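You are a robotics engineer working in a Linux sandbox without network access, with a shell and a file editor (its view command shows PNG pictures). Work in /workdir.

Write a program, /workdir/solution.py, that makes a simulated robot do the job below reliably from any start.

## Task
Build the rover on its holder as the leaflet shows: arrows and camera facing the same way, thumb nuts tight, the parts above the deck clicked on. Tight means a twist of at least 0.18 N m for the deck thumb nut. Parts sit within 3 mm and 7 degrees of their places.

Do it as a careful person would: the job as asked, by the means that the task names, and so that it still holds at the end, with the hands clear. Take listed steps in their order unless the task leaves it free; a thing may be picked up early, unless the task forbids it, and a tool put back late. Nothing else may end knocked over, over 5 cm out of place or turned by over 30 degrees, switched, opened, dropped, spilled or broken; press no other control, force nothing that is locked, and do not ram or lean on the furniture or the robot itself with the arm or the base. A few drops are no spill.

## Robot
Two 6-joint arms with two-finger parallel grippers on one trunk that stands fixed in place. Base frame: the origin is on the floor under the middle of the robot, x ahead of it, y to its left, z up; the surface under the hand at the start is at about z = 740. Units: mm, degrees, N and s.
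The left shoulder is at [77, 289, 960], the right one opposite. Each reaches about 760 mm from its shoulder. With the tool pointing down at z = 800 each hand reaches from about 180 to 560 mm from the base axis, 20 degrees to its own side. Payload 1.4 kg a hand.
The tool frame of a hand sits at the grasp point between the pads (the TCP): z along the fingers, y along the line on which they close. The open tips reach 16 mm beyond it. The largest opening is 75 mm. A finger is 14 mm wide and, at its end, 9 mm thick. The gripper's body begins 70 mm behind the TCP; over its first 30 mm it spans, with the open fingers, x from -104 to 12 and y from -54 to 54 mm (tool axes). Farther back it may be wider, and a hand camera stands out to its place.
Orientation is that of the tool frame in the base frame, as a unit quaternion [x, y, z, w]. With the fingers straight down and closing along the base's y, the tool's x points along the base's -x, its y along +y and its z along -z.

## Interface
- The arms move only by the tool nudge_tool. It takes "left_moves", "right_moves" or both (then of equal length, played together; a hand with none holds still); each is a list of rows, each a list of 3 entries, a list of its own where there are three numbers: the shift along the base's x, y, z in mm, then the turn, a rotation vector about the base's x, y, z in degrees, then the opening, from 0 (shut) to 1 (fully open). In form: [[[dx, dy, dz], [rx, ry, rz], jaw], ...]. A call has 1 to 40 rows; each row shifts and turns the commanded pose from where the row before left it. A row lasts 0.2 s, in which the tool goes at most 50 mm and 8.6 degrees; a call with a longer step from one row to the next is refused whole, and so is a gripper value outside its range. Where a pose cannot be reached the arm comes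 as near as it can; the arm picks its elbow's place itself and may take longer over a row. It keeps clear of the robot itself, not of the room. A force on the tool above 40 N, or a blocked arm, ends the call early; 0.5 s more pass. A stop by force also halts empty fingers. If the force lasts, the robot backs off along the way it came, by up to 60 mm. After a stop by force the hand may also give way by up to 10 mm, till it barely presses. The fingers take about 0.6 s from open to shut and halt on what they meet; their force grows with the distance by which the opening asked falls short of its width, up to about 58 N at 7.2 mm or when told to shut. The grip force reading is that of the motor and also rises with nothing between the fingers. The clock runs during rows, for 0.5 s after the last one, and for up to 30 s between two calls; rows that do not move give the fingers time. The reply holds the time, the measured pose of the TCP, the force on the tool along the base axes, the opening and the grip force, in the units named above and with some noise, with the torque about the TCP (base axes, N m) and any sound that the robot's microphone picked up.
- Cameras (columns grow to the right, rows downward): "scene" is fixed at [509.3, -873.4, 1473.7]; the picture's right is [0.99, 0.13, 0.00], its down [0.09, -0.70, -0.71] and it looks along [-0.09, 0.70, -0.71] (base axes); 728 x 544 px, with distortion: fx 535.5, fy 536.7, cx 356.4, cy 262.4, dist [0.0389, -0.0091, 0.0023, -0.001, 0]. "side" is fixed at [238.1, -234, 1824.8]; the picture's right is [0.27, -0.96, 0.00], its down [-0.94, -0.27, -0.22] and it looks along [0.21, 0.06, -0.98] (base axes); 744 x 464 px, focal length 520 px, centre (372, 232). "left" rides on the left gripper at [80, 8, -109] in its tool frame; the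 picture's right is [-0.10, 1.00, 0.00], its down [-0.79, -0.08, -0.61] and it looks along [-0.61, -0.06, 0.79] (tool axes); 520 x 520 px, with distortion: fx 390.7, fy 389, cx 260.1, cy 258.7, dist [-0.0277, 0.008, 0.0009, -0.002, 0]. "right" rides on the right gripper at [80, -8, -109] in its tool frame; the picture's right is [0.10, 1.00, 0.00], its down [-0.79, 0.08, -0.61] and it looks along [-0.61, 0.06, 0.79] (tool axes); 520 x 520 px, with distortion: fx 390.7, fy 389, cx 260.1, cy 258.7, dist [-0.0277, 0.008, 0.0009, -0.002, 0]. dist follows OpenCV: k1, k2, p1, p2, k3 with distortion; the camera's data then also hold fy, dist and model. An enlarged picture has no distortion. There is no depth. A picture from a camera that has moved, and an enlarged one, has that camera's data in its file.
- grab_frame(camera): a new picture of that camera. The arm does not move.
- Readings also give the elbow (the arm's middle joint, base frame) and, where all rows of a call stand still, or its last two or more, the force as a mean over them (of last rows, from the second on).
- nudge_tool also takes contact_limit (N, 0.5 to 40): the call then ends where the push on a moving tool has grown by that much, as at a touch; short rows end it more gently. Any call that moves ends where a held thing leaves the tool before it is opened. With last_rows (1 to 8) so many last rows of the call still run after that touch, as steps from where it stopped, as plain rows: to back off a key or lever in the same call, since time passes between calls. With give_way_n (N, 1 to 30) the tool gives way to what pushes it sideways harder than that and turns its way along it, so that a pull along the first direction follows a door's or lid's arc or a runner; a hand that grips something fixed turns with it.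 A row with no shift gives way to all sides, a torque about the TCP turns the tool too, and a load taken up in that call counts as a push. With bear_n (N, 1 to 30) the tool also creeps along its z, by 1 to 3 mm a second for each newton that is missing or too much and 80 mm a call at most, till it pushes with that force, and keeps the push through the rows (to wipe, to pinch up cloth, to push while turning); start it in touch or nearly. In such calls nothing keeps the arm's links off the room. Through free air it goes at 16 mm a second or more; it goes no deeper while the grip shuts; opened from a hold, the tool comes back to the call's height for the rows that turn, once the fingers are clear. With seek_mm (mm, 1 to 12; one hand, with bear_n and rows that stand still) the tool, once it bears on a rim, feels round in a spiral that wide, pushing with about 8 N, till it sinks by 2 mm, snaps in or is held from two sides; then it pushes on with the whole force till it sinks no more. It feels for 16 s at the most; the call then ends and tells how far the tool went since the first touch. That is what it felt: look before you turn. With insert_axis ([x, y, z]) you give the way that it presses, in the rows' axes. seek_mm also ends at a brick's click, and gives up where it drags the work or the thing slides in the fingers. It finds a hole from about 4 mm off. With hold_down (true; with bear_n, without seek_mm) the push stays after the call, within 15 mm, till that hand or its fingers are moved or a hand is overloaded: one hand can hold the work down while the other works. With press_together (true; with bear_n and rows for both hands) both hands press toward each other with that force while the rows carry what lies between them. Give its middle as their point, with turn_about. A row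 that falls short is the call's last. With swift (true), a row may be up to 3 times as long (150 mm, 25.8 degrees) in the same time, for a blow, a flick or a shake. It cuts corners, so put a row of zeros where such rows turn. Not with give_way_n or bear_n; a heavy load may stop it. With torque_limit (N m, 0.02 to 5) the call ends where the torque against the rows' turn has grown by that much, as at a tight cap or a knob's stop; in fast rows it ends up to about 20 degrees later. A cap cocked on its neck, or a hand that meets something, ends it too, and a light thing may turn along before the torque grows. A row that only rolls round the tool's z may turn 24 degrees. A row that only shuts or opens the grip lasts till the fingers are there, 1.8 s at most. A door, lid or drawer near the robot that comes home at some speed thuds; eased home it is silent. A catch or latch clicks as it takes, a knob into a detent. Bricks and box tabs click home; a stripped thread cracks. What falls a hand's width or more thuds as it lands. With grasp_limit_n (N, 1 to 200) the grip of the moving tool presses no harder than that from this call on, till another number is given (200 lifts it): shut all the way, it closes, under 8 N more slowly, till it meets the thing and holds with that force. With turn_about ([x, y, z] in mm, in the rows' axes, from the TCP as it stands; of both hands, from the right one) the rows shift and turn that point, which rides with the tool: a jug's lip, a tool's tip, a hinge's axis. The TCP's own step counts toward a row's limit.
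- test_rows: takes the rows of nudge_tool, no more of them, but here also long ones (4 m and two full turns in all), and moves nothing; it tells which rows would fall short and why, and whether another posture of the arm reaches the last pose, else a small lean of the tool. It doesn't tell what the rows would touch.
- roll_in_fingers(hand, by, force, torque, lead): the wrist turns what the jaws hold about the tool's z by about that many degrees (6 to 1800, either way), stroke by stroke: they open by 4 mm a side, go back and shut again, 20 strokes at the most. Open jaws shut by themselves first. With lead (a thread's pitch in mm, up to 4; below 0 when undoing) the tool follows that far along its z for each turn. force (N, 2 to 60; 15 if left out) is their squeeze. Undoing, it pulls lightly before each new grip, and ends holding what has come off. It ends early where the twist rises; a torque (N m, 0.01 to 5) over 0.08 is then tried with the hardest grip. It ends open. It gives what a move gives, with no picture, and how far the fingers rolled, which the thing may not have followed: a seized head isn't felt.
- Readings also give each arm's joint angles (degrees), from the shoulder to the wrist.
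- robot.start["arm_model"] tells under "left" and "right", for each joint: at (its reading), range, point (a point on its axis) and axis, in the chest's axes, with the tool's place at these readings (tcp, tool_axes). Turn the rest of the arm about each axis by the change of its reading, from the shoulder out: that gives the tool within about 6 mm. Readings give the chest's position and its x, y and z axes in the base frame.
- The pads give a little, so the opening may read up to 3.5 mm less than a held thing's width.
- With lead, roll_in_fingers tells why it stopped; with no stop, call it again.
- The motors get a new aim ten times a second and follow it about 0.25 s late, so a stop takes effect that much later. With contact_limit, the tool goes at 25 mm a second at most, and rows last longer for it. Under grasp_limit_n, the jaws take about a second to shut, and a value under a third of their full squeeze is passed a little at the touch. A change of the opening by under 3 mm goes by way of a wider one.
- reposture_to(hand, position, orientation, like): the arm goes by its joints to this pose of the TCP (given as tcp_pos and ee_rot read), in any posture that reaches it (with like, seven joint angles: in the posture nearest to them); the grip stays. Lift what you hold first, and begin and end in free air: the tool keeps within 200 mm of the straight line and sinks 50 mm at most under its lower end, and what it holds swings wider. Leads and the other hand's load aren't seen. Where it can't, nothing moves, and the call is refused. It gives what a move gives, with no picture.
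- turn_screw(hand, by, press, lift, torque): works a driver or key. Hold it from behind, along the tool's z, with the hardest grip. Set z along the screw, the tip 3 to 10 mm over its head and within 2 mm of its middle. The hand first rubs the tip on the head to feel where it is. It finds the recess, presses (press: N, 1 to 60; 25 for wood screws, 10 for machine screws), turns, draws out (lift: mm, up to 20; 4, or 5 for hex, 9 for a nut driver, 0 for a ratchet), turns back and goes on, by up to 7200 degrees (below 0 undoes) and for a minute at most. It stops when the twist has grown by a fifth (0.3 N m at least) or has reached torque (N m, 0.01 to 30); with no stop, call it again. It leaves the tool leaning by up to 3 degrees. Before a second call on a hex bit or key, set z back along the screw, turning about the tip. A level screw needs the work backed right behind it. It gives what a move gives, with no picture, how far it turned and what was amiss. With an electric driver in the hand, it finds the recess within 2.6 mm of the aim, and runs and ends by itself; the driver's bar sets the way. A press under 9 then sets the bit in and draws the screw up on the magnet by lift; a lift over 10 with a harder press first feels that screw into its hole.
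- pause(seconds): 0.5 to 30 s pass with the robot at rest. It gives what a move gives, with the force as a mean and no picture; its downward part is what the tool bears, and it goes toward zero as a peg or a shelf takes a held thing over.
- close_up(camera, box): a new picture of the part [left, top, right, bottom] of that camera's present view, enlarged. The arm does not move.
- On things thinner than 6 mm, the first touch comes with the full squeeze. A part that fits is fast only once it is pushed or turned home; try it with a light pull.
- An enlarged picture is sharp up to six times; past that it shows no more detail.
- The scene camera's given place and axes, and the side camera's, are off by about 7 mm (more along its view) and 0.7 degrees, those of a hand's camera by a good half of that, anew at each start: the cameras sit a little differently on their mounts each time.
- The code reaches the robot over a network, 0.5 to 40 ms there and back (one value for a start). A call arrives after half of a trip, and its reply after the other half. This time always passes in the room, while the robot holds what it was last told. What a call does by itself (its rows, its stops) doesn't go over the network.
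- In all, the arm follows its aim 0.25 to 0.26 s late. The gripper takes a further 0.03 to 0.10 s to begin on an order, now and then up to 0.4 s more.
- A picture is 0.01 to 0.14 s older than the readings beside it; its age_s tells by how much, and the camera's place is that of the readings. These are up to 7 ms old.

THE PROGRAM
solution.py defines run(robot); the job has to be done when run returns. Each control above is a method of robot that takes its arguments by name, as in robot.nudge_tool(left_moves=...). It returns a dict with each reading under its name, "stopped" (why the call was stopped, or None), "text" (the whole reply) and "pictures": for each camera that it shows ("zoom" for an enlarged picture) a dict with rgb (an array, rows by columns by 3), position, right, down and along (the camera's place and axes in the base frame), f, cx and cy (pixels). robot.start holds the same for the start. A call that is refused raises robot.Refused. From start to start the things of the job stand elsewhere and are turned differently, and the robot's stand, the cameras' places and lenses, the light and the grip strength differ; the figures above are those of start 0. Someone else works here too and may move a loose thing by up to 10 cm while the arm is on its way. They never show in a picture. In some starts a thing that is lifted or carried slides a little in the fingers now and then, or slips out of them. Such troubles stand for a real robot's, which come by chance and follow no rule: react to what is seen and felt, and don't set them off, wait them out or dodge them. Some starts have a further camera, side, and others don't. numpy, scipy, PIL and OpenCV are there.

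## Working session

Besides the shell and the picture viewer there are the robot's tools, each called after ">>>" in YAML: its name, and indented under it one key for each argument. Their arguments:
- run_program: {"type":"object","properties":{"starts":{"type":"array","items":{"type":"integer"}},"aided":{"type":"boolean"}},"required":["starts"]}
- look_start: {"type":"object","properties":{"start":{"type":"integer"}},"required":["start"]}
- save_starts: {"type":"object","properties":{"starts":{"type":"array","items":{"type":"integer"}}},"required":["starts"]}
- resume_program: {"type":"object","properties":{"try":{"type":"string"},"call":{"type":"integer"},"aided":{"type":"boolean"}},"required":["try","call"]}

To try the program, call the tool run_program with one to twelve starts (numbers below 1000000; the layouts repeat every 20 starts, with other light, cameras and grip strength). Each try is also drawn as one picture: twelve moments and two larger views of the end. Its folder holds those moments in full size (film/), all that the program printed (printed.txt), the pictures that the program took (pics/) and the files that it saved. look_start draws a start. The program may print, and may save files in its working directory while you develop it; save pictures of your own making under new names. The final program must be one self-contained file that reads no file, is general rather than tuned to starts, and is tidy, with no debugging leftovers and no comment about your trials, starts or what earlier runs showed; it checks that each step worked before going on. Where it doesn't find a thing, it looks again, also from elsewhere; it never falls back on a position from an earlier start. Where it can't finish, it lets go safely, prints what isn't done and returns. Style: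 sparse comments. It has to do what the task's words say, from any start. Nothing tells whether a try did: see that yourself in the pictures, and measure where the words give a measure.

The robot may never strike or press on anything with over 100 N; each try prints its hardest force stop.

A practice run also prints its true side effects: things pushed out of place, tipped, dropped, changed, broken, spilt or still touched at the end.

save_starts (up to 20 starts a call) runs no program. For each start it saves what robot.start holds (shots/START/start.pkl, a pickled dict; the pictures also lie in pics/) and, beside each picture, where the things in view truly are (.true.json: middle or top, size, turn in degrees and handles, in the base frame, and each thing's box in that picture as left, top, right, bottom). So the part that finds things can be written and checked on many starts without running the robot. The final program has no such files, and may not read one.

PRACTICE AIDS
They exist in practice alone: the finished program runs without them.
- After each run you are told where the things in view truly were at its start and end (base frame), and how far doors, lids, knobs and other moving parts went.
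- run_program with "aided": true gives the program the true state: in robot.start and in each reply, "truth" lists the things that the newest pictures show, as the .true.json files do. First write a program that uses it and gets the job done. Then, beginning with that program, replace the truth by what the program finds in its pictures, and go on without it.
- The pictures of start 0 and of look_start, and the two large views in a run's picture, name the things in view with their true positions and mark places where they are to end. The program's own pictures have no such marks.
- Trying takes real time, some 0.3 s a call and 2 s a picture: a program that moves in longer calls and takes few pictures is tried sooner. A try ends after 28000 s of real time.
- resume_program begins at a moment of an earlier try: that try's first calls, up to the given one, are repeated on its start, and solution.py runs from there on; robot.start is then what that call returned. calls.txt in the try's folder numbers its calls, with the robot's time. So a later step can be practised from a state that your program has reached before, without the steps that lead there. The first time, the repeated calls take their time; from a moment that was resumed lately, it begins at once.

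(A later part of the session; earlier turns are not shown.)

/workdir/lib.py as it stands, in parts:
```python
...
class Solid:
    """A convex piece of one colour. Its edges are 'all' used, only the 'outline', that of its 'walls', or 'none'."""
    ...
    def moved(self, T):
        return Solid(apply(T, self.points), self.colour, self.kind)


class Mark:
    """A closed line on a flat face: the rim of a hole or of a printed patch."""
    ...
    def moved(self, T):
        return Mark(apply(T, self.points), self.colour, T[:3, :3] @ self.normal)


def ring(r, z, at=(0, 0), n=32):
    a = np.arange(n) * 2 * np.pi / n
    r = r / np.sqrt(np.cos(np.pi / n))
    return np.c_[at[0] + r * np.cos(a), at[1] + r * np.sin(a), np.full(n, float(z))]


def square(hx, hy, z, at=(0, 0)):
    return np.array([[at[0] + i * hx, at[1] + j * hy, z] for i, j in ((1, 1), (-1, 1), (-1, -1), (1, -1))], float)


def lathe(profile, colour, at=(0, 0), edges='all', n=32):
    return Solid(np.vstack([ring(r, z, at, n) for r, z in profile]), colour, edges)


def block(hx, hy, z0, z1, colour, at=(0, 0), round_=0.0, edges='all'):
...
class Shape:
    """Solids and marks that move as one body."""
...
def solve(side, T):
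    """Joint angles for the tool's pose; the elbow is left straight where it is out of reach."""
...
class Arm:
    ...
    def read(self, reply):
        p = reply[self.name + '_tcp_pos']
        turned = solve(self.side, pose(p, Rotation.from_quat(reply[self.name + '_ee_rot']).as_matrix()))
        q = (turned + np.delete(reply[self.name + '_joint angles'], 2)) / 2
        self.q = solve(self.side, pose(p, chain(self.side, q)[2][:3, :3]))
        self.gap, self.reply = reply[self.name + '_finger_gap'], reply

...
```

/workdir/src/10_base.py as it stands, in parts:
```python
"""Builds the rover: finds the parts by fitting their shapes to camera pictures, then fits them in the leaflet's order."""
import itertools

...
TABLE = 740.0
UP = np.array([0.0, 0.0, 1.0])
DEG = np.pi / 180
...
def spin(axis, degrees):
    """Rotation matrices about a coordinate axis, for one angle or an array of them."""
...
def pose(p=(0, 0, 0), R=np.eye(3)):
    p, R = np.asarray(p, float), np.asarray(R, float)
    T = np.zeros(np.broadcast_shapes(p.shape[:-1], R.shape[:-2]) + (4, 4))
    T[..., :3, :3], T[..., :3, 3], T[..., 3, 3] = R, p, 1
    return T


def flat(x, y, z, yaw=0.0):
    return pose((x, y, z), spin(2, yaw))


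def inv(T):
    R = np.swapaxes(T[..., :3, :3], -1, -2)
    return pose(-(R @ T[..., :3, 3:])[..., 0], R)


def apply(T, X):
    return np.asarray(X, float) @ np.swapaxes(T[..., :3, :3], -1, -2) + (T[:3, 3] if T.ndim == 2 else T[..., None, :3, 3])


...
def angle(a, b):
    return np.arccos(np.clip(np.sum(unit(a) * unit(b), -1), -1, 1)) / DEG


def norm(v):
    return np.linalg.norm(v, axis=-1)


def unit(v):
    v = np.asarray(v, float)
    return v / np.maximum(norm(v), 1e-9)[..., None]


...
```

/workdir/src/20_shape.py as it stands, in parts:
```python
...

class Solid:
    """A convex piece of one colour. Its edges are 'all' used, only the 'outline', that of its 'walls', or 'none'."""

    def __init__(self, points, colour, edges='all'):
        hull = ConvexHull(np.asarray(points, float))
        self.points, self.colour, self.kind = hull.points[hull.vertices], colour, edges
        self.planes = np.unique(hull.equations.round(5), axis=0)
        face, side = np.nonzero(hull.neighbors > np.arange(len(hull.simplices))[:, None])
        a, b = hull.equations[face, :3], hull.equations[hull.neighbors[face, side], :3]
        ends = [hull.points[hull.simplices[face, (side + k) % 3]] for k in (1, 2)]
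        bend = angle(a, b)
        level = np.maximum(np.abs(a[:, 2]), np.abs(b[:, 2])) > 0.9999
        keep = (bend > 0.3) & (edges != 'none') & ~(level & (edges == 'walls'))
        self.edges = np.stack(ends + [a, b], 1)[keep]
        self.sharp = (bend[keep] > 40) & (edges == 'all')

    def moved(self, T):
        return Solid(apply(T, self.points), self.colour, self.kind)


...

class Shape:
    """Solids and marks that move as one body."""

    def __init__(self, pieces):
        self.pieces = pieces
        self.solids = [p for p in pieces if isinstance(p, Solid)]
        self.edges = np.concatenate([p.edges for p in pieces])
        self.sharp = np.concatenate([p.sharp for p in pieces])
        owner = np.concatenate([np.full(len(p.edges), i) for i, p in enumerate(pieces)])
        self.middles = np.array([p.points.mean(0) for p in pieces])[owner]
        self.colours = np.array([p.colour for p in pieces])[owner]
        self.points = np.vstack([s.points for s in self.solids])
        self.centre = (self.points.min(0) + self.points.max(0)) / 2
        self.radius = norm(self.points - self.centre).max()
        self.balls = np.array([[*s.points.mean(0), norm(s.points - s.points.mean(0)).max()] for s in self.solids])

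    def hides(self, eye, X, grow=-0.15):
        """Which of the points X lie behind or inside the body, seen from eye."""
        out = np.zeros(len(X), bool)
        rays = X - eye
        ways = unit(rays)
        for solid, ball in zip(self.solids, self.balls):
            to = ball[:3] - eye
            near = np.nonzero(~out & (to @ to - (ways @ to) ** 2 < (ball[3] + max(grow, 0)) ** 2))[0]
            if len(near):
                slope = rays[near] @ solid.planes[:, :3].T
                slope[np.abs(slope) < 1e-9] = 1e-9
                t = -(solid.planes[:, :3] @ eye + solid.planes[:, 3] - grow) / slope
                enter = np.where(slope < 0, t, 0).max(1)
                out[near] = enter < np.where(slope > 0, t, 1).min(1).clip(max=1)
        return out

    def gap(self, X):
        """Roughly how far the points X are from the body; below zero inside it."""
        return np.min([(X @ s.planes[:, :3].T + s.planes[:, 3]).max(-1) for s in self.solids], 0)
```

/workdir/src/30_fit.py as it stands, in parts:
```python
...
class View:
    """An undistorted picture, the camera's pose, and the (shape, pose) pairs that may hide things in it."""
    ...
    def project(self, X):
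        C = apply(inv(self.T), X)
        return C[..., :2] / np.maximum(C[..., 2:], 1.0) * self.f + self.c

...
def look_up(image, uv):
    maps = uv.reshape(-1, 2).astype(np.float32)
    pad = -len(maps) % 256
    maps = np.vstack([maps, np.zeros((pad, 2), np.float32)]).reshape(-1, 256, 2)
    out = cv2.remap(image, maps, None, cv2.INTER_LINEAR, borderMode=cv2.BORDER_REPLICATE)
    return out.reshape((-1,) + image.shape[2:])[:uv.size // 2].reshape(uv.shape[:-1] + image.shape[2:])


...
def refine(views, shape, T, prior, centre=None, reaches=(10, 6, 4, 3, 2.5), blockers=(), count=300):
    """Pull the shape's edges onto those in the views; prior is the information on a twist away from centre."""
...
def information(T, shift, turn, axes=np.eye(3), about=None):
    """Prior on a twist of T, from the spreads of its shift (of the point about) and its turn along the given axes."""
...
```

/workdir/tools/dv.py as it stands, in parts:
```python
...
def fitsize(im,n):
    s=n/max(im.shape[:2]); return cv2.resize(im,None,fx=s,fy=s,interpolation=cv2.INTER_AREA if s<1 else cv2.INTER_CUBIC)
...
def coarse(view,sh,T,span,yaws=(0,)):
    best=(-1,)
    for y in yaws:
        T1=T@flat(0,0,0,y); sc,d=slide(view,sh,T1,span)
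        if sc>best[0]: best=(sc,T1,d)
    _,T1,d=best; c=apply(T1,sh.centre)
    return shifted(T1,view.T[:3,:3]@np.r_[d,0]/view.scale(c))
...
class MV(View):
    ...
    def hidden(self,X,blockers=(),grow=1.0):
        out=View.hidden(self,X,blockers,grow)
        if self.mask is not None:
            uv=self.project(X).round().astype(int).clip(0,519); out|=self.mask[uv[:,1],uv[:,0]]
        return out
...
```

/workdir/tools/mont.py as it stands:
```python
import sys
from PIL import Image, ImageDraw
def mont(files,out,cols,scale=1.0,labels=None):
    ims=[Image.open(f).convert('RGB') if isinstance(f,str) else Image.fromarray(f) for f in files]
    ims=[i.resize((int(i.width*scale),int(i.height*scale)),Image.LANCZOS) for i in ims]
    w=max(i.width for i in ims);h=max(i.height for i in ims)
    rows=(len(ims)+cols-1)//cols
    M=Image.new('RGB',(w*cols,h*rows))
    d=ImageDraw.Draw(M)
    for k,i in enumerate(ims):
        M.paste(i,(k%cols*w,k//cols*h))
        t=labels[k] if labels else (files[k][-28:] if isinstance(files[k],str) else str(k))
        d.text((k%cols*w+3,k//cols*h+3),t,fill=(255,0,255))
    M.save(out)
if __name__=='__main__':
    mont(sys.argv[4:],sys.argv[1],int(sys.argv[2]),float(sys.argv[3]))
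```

```bash
cd /workdir
cp solution.py dev/collect.py; cat > /tmp/a.py <<'E'
from dv import *
L=pickle.load(open('runs/015_start4/log.pkl','rb'))
P=[p for p in L if p['tag']=='survey']; print(P[0]['rgb'].shape,[p['rgb'].shape for p in L if p['tag']=='zoom'][:3])
mont([fitsize(p['rgb'],330) for p in P],'v/a.png',5)
E
./py /tmp/a.py
```

```text
(520, 520, 3) [(520, 520, 3), (520, 520, 3), (520, 520, 3)]
```

View /workdir/v/a.png

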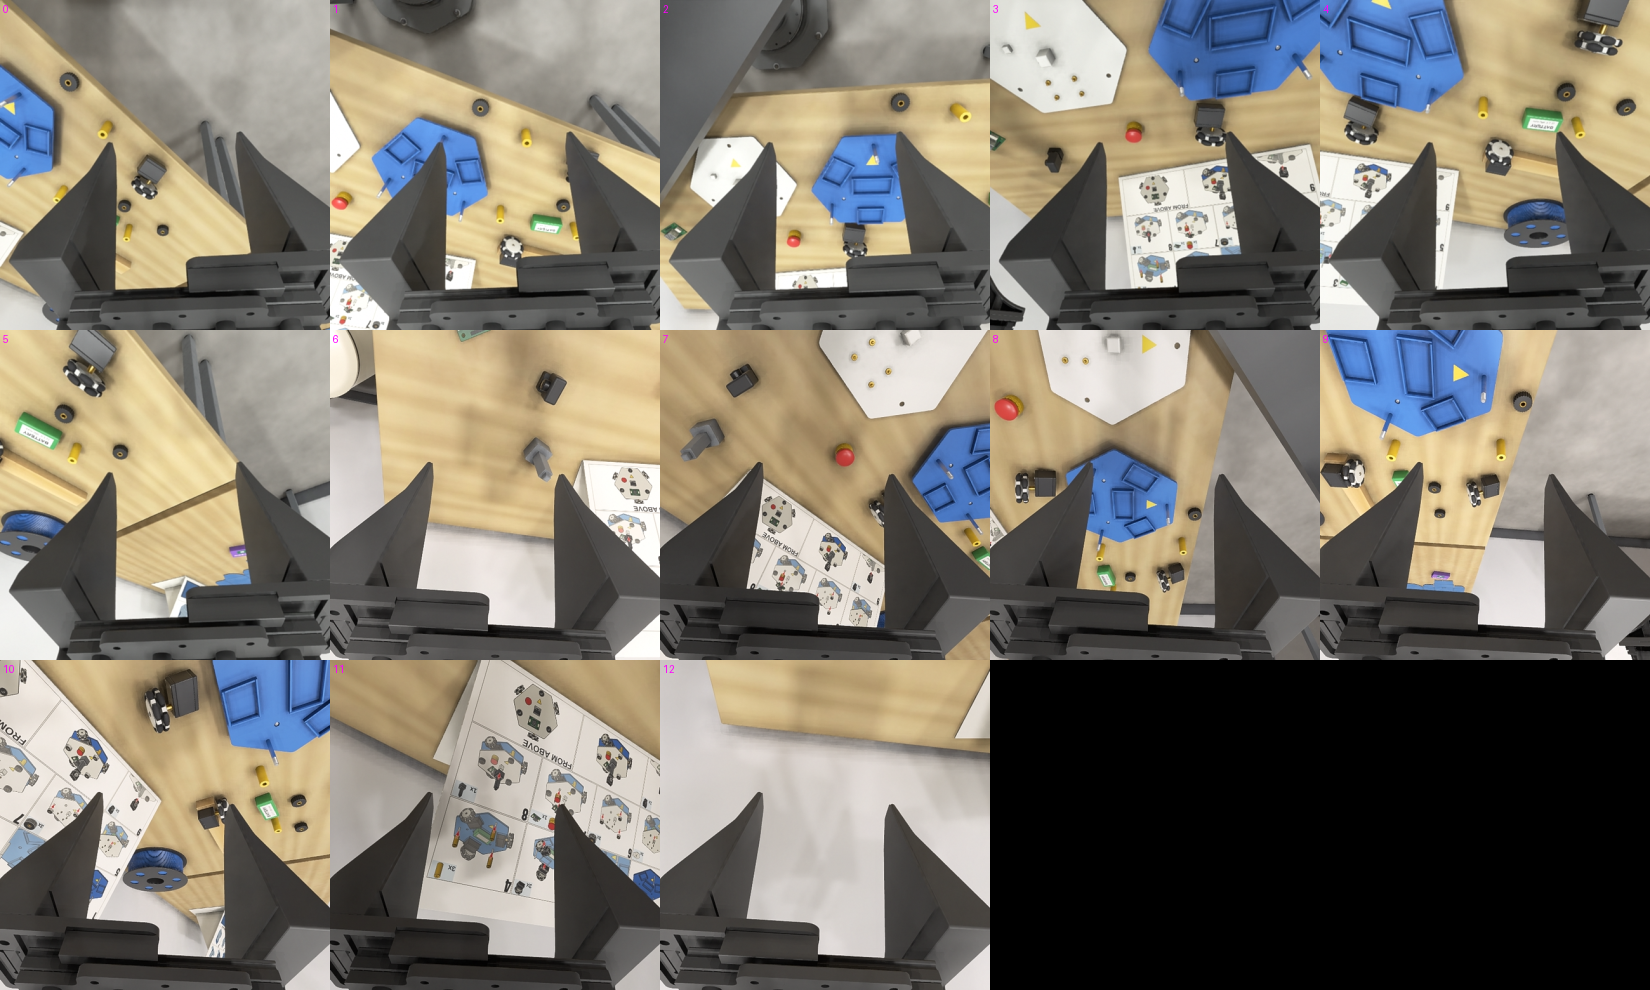

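```bash
cd /workdir; cat > src/25_parts.py <<'E'
# ---------------------------------------------------------------- the kit

X_AXIS, Y_AXIS = np.eye(3)[:2]
Z_TO_Y = pose(R=spin(0, -90))
PLATE = 4.0
STUDS = [spin(2, way)[:, 0] * 87 for way in (270, 30, 150)]
STUD_TOP = 55.0
DECK_TOP = 44.0
PINS = [(i * 22, 52 + j * 14) for i in (-1, 1) for j in (-1, 1)]


def plate(colour, arrow):
    """The six-sided plate of chassis and deck, its top at z = 0, its arrow pointing along -y."""
    rim = []
    for k in range(6):
        sides = spin(2, [90 + 60 * k, 150 + 60 * k])[:, :2, 0]
        corner = np.linalg.solve(sides, np.roll([95, 103], k) - 6.2)
        rim += list(corner + 6.2 * spin(2, np.linspace(90, 150, 4) + 60 * k)[:, :2, 0])
    return [Solid([[x, y, z] for x, y in rim for z in (0, -PLATE)], colour),
            Mark([[-11, -arrow, 0.1], [11, -arrow, 0.1], [0, -arrow - 20, 0.1]], 'yellow')]


def pocket(T, hx, hy, height):
    walls = []
    for k, (a, b) in enumerate([(hx, hy), (hy, hx)] * 2):
        section = ((b, 0), (b + 2.65, 0), (b + 2.65, height), (b + 1.4, height), (b, height - 2.1))
        wall = Solid([[x, y, z] for x in (-a - 2.65, a + 2.65) for y, z in section], 'blue')
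        walls.append(wall.moved(T @ flat(0, 0, 0, 90 * k)))
    return walls


def peg(half, z0, z1, colour, at=(0, 0)):
    return Solid(np.vstack([square(half, half, z0, at), square(half, half, z1 - 2.4, at),
                            square(half - 1.2, half - 1.2, z1, at)]), colour)


def drive_pieces():
    def axle(y):
        return pose((-11, y, 12.45)) @ Z_TO_Y

    roller = lathe([(2.9, -8.5), (4.5, -3), (4.5, 3), (2.9, 8.5)], 'black', edges='outline', n=10)
    roller = roller.moved(pose((23.15, 0, 0), spin(0, 90)))
    spoke = block(4.7, 2.7, -2.9, 2.9, 'white', (20.7, 0), edges='outline')
    pieces = [block(22.4, 17.4, 0, 24.7, 'black', round_=1.5),
              lathe([(3.7, 17.4), (3.7, 27.8)], 'yellow', edges='walls', n=12).moved(axle(0)),
              lathe([(18.45, 27.8), (18.45, 46.9)], 'white', n=24).moved(axle(0))]
    for k in range(12):
        row = axle(32.9 if k % 2 else 42.9) @ flat(0, 0, 0, 30 * k)
        pieces += [roller.moved(row), spoke.moved(row @ flat(0, 0, 0, 30))]
    return pieces


def hand_pieces(gap):
    """The fingers first, then the gripper's body, its motor and the camera on its rod."""
    levels = ((15.4, -7.3, 2.75, 0.2, 2.5), (-11.2, -28.4, 7.6, 0.7, 4), (-58.5, -78, 27.1, 5.3, 10))
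    pieces = []
    for s in (-1, 1):
        cuts = [[[x, s * (gap / 2 + y), z] for x, y in ((6.8, 0), (6.8, front), (back, inner), (back, outer))]
                for z, back, front, inner, outer in levels]
        pieces += [Solid(cuts[k] + cuts[k + 1], 'black', 'walls') for k in (0, 1)]
    return pieces + [block(58, max(54, gap / 2 + 27), -100, -55, 'black', (-46, 0), edges='none'),
                     lathe([(38, -100), (38, -205)], 'black', (-44, 0), 'none', 8),
                     block(45, 14, -116, -100, 'black', (30, 0), edges='none'),
                     block(13, 21, -26, 1, 'black', edges='none').moved(pose((80, 0, -109), spin(1, -37.6)))]


@functools.lru_cache(maxsize=None)
def hand_shape(gap):
    return Shape(hand_pieces(gap))


class Kind:
    """A sort of thing: its shape, the ways down in which it can rest, and how it repeats round its z."""

    def __init__(self, name, pieces, downs=(-UP,), period=360, two_ended=False):
        self.name, self.shape, self.period, self.two_ended = name, Shape(pieces), period, two_ended
        self.downs = unit(downs)

    def resting(self, down, x=0.0, y=0.0, yaw=0.0):
        """Its pose with its middle over a place on the table."""
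        lean = np.cross(down, -UP)
        axis = unit(lean) if norm(lean) > 1e-6 else X_AXIS
        R = spin(2, yaw) @ Rotation.from_rotvec(axis * angle(down, -UP) * DEG).as_matrix()
        middle = R @ self.shape.centre
        return pose((x - middle[0], y - middle[1], TABLE - (self.shape.points @ R[2]).min()), R)


CHASSIS = Kind('chassis', plate('blue', 48) + pocket(flat(0, -3.9, 0), 34, 17, 8) +
               [wall for k in range(3) for wall in pocket(flat(0, 0, 0, 120 * k) @ flat(0, 72.2, 0), 23.2, 18.3, 7.6)] +
               [lathe([(3, 0), (3, STUD_TOP - 3), (2.2, STUD_TOP)], 'steel', at[:2], n=16) for at in STUDS] +
               [Mark(ring(3.5, 0, (x, 30)), 'any') for x in (-52.5, 52.5)])
DECK = Kind('deck', plate('white', 40) + [Mark(ring(3.5, 0, at[:2]), 'any') for at in STUDS] +
            [peg(8, 0, 23, 'white', (0, -2)), peg(4.5, 0, 10, 'white', (50, -22))] +
            [lathe([(3.55, 0), (3.55, 4)], 'yellow', at, n=16) for at in PINS] +
            [lathe([(1.6, 4), (1.6, 9.5), (0.9, 11)], 'yellow', at, n=12) for at in PINS])
BATTERY = Kind('battery', [block(32.7, 15.85, 0, 24, 'green', round_=2.4), Mark(square(25.1, 11.1, 24.05), 'white')],
               (-UP, UP, Y_AXIS, -Y_AXIS, X_AXIS, -X_AXIS), 180)
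DRIVE = Kind('wheel drive', drive_pieces(),
             ((0, -0.33, -0.94), (0, -0.33, 0.94), -Y_AXIS, Y_AXIS, (-0.94, -0.33, 0), (0.99, 0.1, 0)))
SPACER = Kind('spacer', [lathe([(8, 0), (8, 40)], 'yellow'), Mark(ring(3.55, 40), 'any'), Mark(ring(3.55, 0), 'any', -UP)],
              (-UP, X_AXIS), 0, two_ended=True)
NUT = Kind('thumb nut', [lathe([(13.75, 2), (13.75, 14.4)], 'black', edges='outline'),
                         lathe([(8, 0), (8, 2)], 'black', edges='none', n=12),
                         Mark(ring(4.75, 14.45), 'yellow'), Mark(ring(3.2, 14.45), 'any')], (-UP, UP, X_AXIS), 0)
BUTTON = Kind('stop button', [lathe([(15.05, 0), (15.05, 16.25)], 'yellow'),
                              lathe([(14.5, 19.8), (15.5, 20.8), (15.5, 26.7), (13.2, 28.8), (7.7, 30.4), (1, 31)], 'red',
                                    edges='outline')], (-UP, UP, X_AXIS), 0)
BOARD = Kind('driver board', [block(28, 20, 0, 1.4, 'green'), block(9.7, 10, 1.4, 17.9, 'steel')] +
             [block(4, 7, 1.4, 7.7, 'white', (x, 0)) for x in (-22.1, 22.1)] +
             [block(11.3, 2, 1.4, 2.7, 'black', (0, y)) for y in (-15.5, 15.5)] +
             [Mark(ring(2.07, 1.4, (x, y - 52), 16), 'any') for x, y in PINS],
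             (-UP, UP, (0, 0.86, 0.52), (0, -0.86, 0.52)), 180)
MAST = Kind('mast', [block(17, 17, 0, 30, 'grey', round_=2.9), block(8, 8, 28, 86.2, 'grey', round_=1.3),
                     peg(4.5, 86.2, 95.2, 'grey')], (-UP, X_AXIS, (0.98, 0, 0.19)), 90)
CAMERA = Kind('camera', [block(12.6, 12.6, 0, 16.8, 'black', round_=2), block(17, 8, 16.8, 46, 'black', (0, 2.4), 2),
                         lathe([(7, -13.5), (7, -5.6)], 'black', n=20).moved(pose((0, 0, 31.6)) @ Z_TO_Y)],
              (-UP, UP, X_AXIS, -X_AXIS, (0, 1, 0.07), -Y_AXIS))


E
sed -i 's/^import itertools/import functools\nimport itertools/' src/10_base.py
cat >> src/30_fit.py <<'E'
def paint(view, shape, T, zoom=1.0):
    """The visible faces of the shape as (outline in pixels times zoom, colour), the farthest first."""
    eye = apply(inv(T), view.T[:3, 3])
    uv = (view.project(apply(T, shape.corners)) + 0.5) * zoom - 0.5
    faces = []
    for k in np.argsort(-norm(shape.anchors - eye) + 1000 * shape.layer(eye)):
        piece = shape.pieces[k]
        if isinstance(piece, Solid) or (eye - piece.points[0]) @ piece.normal > 0:
            faces.append((cv2.convexHull(uv[shape.starts[k]:shape.starts[k + 1]].astype(np.float32))[:, 0], piece.colour))
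    return faces
E
cat >> tools/dv.py <<'E'
KIND={'wheel drive':DRIVE,'battery pack':BATTERY,'deck spacer':SPACER,'rover deck':DECK,'deck thumb nut':NUT,'driver board':BOARD,'camera mast':MAST,'mast camera':CAMERA,'stop button':BUTTON,'rover chassis':CHASSIS}
def true_pose(t):
    k=KIND[t['name']]; c=np.array(t['centre'])
    if k is DRIVE: R=spin(2,t['yaw']-90)@spin(0,t['tilt'])
    else: R=spin(2,t['yaw'])
    T=pose(c-R@k.shape.centre,R)
    if k is not DRIVE: T[2,3]={DECK:744,CHASSIS:768}.get(k,740)
    return T
E
```

```text
(no output)
```

```bash
cd /workdir; python3 - <<'E'
s=open('src/30_fit.py').read()
s=s[:s.index('def paint(')]
s+='''def silhouette(view, shape, T):
    mask = np.zeros(view.rgb.shape[:2], np.uint8)
    for solid in shape.solids:
        X = apply(T, solid.points)
        X = X[apply(inv(view.T), X)[:, 2] > 5]
        if len(X) > 2:
            cv2.fillConvexPoly(mask, cv2.convexHull(view.project(X).clip(-9999, 9999).round().astype(np.int32)), 1)
    return mask


'''
open('src/30_fit.py','w').write(s)
s=open('src/20_shape.py').read()
s=s.replace("""        face, side = np.nonzero(""","""        self.faces = np.concatenate([hull.points[hull.simplices], hull.equations[:, None, :3]], 1)
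        face, side = np.nonzero(""")
s=s.replace("""class Shape:
""","""class Shape:
""").replace("""        self.colours = np.array([p.colour for p in pieces])[owner]
""","""        self.colours = np.array([COLOURS.index(p.colour) for p in pieces])[owner]
""")
s=s.replace("""    def hides(self""",'''    @functools.lru_cache(maxsize=None)
    def skin(self, spacing):
        """Points spread over the surface, with their normals and colours."""
        faces = np.concatenate([s.faces for s in self.solids])
        colours = np.concatenate([np.full(len(s.faces), COLOURS.index(s.colour)) for s in self.solids])
        sides = faces[:, 1:3] - faces[:, :1]
        area = np.cumsum(norm(np.cross(sides[:, 0], sides[:, 1]))) / 2
        k = np.searchsorted(area, np.arange(0, area[-1], spacing ** 2))
        u = np.arange(len(k))[:, None] * [0.7548777, 0.5698403] % 1
        u = np.where(u.sum(1, keepdims=True) > 1, 1 - u, u)
        X, normals, colours = faces[k, 0] + np.einsum('ij,ijk->ik', u, sides[k]), faces[k, 3], colours[k]
        for mark in self.pieces:
            if isinstance(mark, Mark):
                sense = np.cross(mark.edges[:, 1] - mark.points, X[:, None] - mark.points) @ mark.normal
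                on = (np.abs((X - mark.points[0]) @ mark.normal) < 0.2) & (np.abs(np.sign(sense).sum(1)) == len(mark.points))
                colours[on] = COLOURS.index(mark.colour)
        bare = self.gap(X + 0.3 * normals) > 0
        return X[bare], normals[bare], colours[bare]

    def hides(self''')
s=s.replace("""class Solid:
""","""COLOURS = ['wood', 'black', 'grey', 'white', 'steel', 'green', 'blue', 'red', 'yellow', 'any']


class Solid:
""",1)
open('src/20_shape.py','w').write(s)
E
cat > /tmp/a.py <<'E'
from dv import *
import time
D=[];W=[]; Z=[]
for s in (0,1,2,3,4,5,7,8,9):
    L=pickle.load(open(f'runs/015_start{s}/log.pkl','rb'))
    for p in L:
        if p['tag']=='survey':
            c=p['rgb'][:230].reshape(-1,3).astype(float)+8; f=np.log(np.c_[c[:,0]/c[:,1],c[:,1]/c[:,2],c[:,1]]); m=(f[:,0]>.05)&(f[:,0]<.35)&(f[:,1]>.2)&(f[:,1]<.7)
            if m.mean()>.2: W.append([s,p['arm']=='left',*np.median(f[m],0)])
        if p['tag']!='zoom': continue
        k=KIND[p['truth']['name']]; v=View(p,p['T'],[(hand_shape(75),p['tool'])]); T=true_pose(p['truth'])
        T1=coarse(v,k.shape,T,45); f=refine([v],k.shape,T1,information(T1,3,2),reaches=(8,5,4,3))
        Z.append((s,k.name,round(f.found,2),(f.T[:3,3]-T[:3,3]).round(1)))
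        if f.found<.65: continue
        X,n,c=k.shape.skin(1.5); eye=apply(inv(f.T),v.T[:3,3]); ok=np.sum(n*unit(eye-X),1)>.25; X,c=X[ok],c[ok]; ok=~k.shape.hides(eye,X)&~v.hidden(apply(f.T,X)); X,c=X[ok],c[ok]
        im=cv2.GaussianBlur(p['rgb'],(0,0),1); uv=v.project(apply(f.T,X)); i=np.random.permutation(len(X))[:150]
        g=np.random.rand(200,2)*520; sil=cv2.dilate(silhouette(v,k.shape,f.T)|silhouette(v,hand_shape(75),p['tool']),np.ones((7,7))); g=g[sil[g[:,1].astype(int),g[:,0].astype(int)]==0]
        D.append((s,p['arm'],k.name,np.r_[look_up(im,uv[i]),look_up(im,g)],np.r_[c[i],np.zeros(len(g),int)]))
W=np.array(W)
for s in np.unique(W[:,0]):
    for h in(1,0): w=W[(W[:,0]==s)&(W[:,1]==h)][:,2:]; print(int(s),h,w.mean(0),w.std(0),end=' | ' if h else '\n')
pickle.dump((D,W),open('/tmp/D.pkl','wb'))
for n in set(z[1] for z in Z): print(n,np.array([z[2] for z in Z if z[1]==n]), np.median(np.abs([z[3] for z in Z if z[1]==n]),0))
E
./py /tmp/a.py
```

```text
0 1 [0.15 0.28 5.2 ] [0.01 0.01 0.07] | 0 0 [0.1  0.26 5.19] [0.01 0.01 0.08]
1 1 [0.15 0.32 5.26] [0.01 0.01 0.03] | 1 0 [0.17 0.33 5.24] [0.01 0.01 0.05]
2 1 [0.11 0.25 5.24] [0.01 0.01 0.04] | 2 0 [0.12 0.23 5.07] [0.   0.01 0.07]
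3 1 [0.13 0.28 5.18] [0.01 0.01 0.04] | 3 0 [0.1  0.28 5.16] [0.01 0.01 0.09]
4 1 [0.11 0.28 5.25] [0.01 0.01 0.07] | 4 0 [0.13 0.28 5.19] [0.01 0.01 0.1 ]
5 1 [0.16 0.3  5.32] [0.01 0.01 0.07] | 5 0 [0.18 0.32 5.2 ] [0.01 0.01 0.12]
7 1 [0.11 0.29 5.05] [0.01 0.01 0.07] | 7 0 [0.11 0.3  5.41] [0.01 0.01 0.05]
8 1 [0.1  0.26 5.21] [0.   0.01 0.05] | 8 0 [0.16 0.31 5.19] [0.01 0.01 0.08]
9 1 [0.11 0.29 5.23] [0.   0.01 0.03] | 9 0 [0.09 0.26 5.2 ] [0.01 0.01 0.07]
battery [0.92 0.   0.   0.   0.   0.   0.   0.  ] [0. 0. 0.]
thumb nut [0.72 0.7  0.8  0.   0.   0.   0.   0.   0.   0.   0.   0.   0.   0.   0.   0.   0.   0.   0.   0.   0.   0.   0.   0.   0.65 0.   0.  ] [0. 0. 0.]
mast [0.   0.   0.   0.   0.79 0.   0.   0.   0.  ] [0. 0. 0.]
stop button [0.   0.   0.   0.   0.98 0.   0.99 0.   0.  ] [0. 0. 0.]
driver board [0.   0.   0.72 0.   0.   0.   0.  ] [0. 0. 0.]
camera [0.   0.   0.   0.   0.69 0.   0.   0.   0.  ] [0. 0. 0.]
wheel drive [0.85 0.89 0.87 0.   0.   0.   0.   0.   0.   0.   0.   0.   0.   0.   0.82 0.   0.   0.   0.   0.   0.   0.   0.   0.   0.   0.  ] [0. 0. 0.]
spacer [0.96 0.98 0.99 0.   0.   0.   0.   0.   0.   0.   0.   0.   0.   0.   0.   0.   0.   0.   0.   0.   0.   0.   0.   0.   0.   0.   0.  ] [0. 0. 0.]
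```

```bash
cd /workdir; python3 - <<'E'
s=open('src/25_parts.py').read()
a=s.index('def hand_pieces'); b=s.index('class Kind')
s=s[:a]+'''@functools.lru_cache(maxsize=None)
def hand_shape(gap, whole=False):
    """The fingers and the gripper's body; the whole hand also has its motor and the camera on its rod."""
    levels = ((15.4, -7.3, 2.75, 0.2, 2.5), (-11.2, -28.4, 7.6, 0.7, 4), (-58.5, -78, 27.1, 5.3, 10))
    pieces = []
    for s in (-1, 1):
        cuts = [[[x, s * (gap / 2 + y), z] for x, y in ((6.8, 0), (6.8, front), (back, inner), (back, outer))]
                for z, back, front, inner, outer in levels]
        pieces += [Solid(cuts[k] + cuts[k + 1], 'black', 'walls') for k in (0, 1)]
    pieces.append(block(58, max(54, gap / 2 + 27), -100, -55, 'black', (-46, 0), edges='none'))
    if whole:
        pieces += [lathe([(38, -100), (38, -205)], 'black', (-44, 0), n=8), block(45, 14, -116, -100, 'black', (30, 0)),
                   block(13, 21, -26, 1, 'black').moved(pose((80, 0, -109), spin(1, -37.6)))]
    return Shape(pieces)


'''+s[b:]
open('src/25_parts.py','w').write(s)
E
./py /tmp/a.py | tail -8; cat > /tmp/b.py <<'E'
from dv import *
D,W=pickle.load(open('/tmp/D.pkl','rb'))
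ims=[]; F=[];C=[]
for s,h,name,rgb,c in D:
    w=W[(W[:,0]==s)&(W[:,1]==(h=='left'))][:,2:].mean(0); x=rgb.astype(float)+8; F.append(np.log(np.c_[x[:,0]/x[:,1],x[:,1]/x[:,2],x[:,1]])-w); C.append(c)
F=np.vstack(F);C=np.concatenate(C)
col={'wood':(200,150,90),'black':(0,0,0),'grey':(130,130,130),'white':(255,150,255),'steel':(0,200,200),'green':(0,200,0),'blue':(0,0,255),'red':(255,0,0),'yellow':(230,230,0)}
def pl(i,j,xr,yr):
    im=np.full((600,600,3),255,'u1')
    for t in np.arange(-2,2,.2):
        u=int((t-xr[0])/(xr[1]-xr[0])*600); v=int((yr[1]-t)/(yr[1]-yr[0])*600); cv2.line(im,(u,0),(u,600),(230,230,230)); cv2.line(im,(0,v),(600,v),(230,230,230)); cv2.putText(im,f'{t:.1f}',(u,595),0,.35,(0,0,0)); cv2.putText(im,f'{t:.1f}',(0,v),0,.35,(0,0,0))
    for k in np.random.permutation(len(F)):
        n=COLOURS[C[k]]
        if n in col:
            u=int((F[k,i]-xr[0])/(xr[1]-xr[0])*600); v=int((yr[1]-F[k,j])/(yr[1]-yr[0])*600)
            if 0<=u<599 and 0<=v<599: im[v:v+2,u:u+2]=col[n]
    return im
mont([pl(0,1,(-.9,1.1),(-.6,1.4)),pl(1,2,(-.6,1.0),(-1.8,.5)),pl(0,2,(-.9,.5),(-1.8,.5))],'v/a.png',3)
E
./py /tmp/b.py
```

```text
battery [0.92 0.99 0.87 0.82 0.8  0.92 0.8  0.8 ] [2.25 1.75 2.4 ]
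spacer [0.96 0.98 0.99 0.99 0.96 0.98 0.97 0.99 0.97 0.99 0.97 0.98 0.97 0.98 0.98 0.97 0.98 0.97 0.98 0.98 0.98 0.99 0.98 0.99 0.97 0.98 0.98] [1.7 1.5 2.8]
thumb nut [0.72 0.7  0.8  0.74 0.64 0.75 0.71 0.69 0.8  0.71 0.77 0.61 0.72 0.68 0.69 0.71 0.75 0.71 0.72 0.74 0.83 0.72 0.72 0.73 0.67 0.7  0.71] [1.9 1.7 1.2]
camera [0.67 0.71 0.71 0.7  0.69 0.6  0.69 0.64 0.72] [2.4 2.2 2.4]
driver board [0.84 0.82 0.72 0.82 0.8  0.79 0.82] [2.2 1.4 1.1]
stop button [0.99 0.99 0.99 0.99 0.98 0.98 0.99 0.98 0.99] [5.  3.5 1.5]
wheel drive [0.85 0.89 0.87 0.94 0.96 0.95 0.81 0.79 0.87 0.19 0.9  0.92 0.85 0.93 0.82 0.88 0.88 0.95 0.9  0.82 0.82 0.87 0.89 0.92 0.9  0.85] [1.35 1.65 0.8 ]
mast [0.78 0.84 0.84 0.8  0.79 0.79 0.9  0.81 0.8 ] [2.5 1.5 1.2]
```

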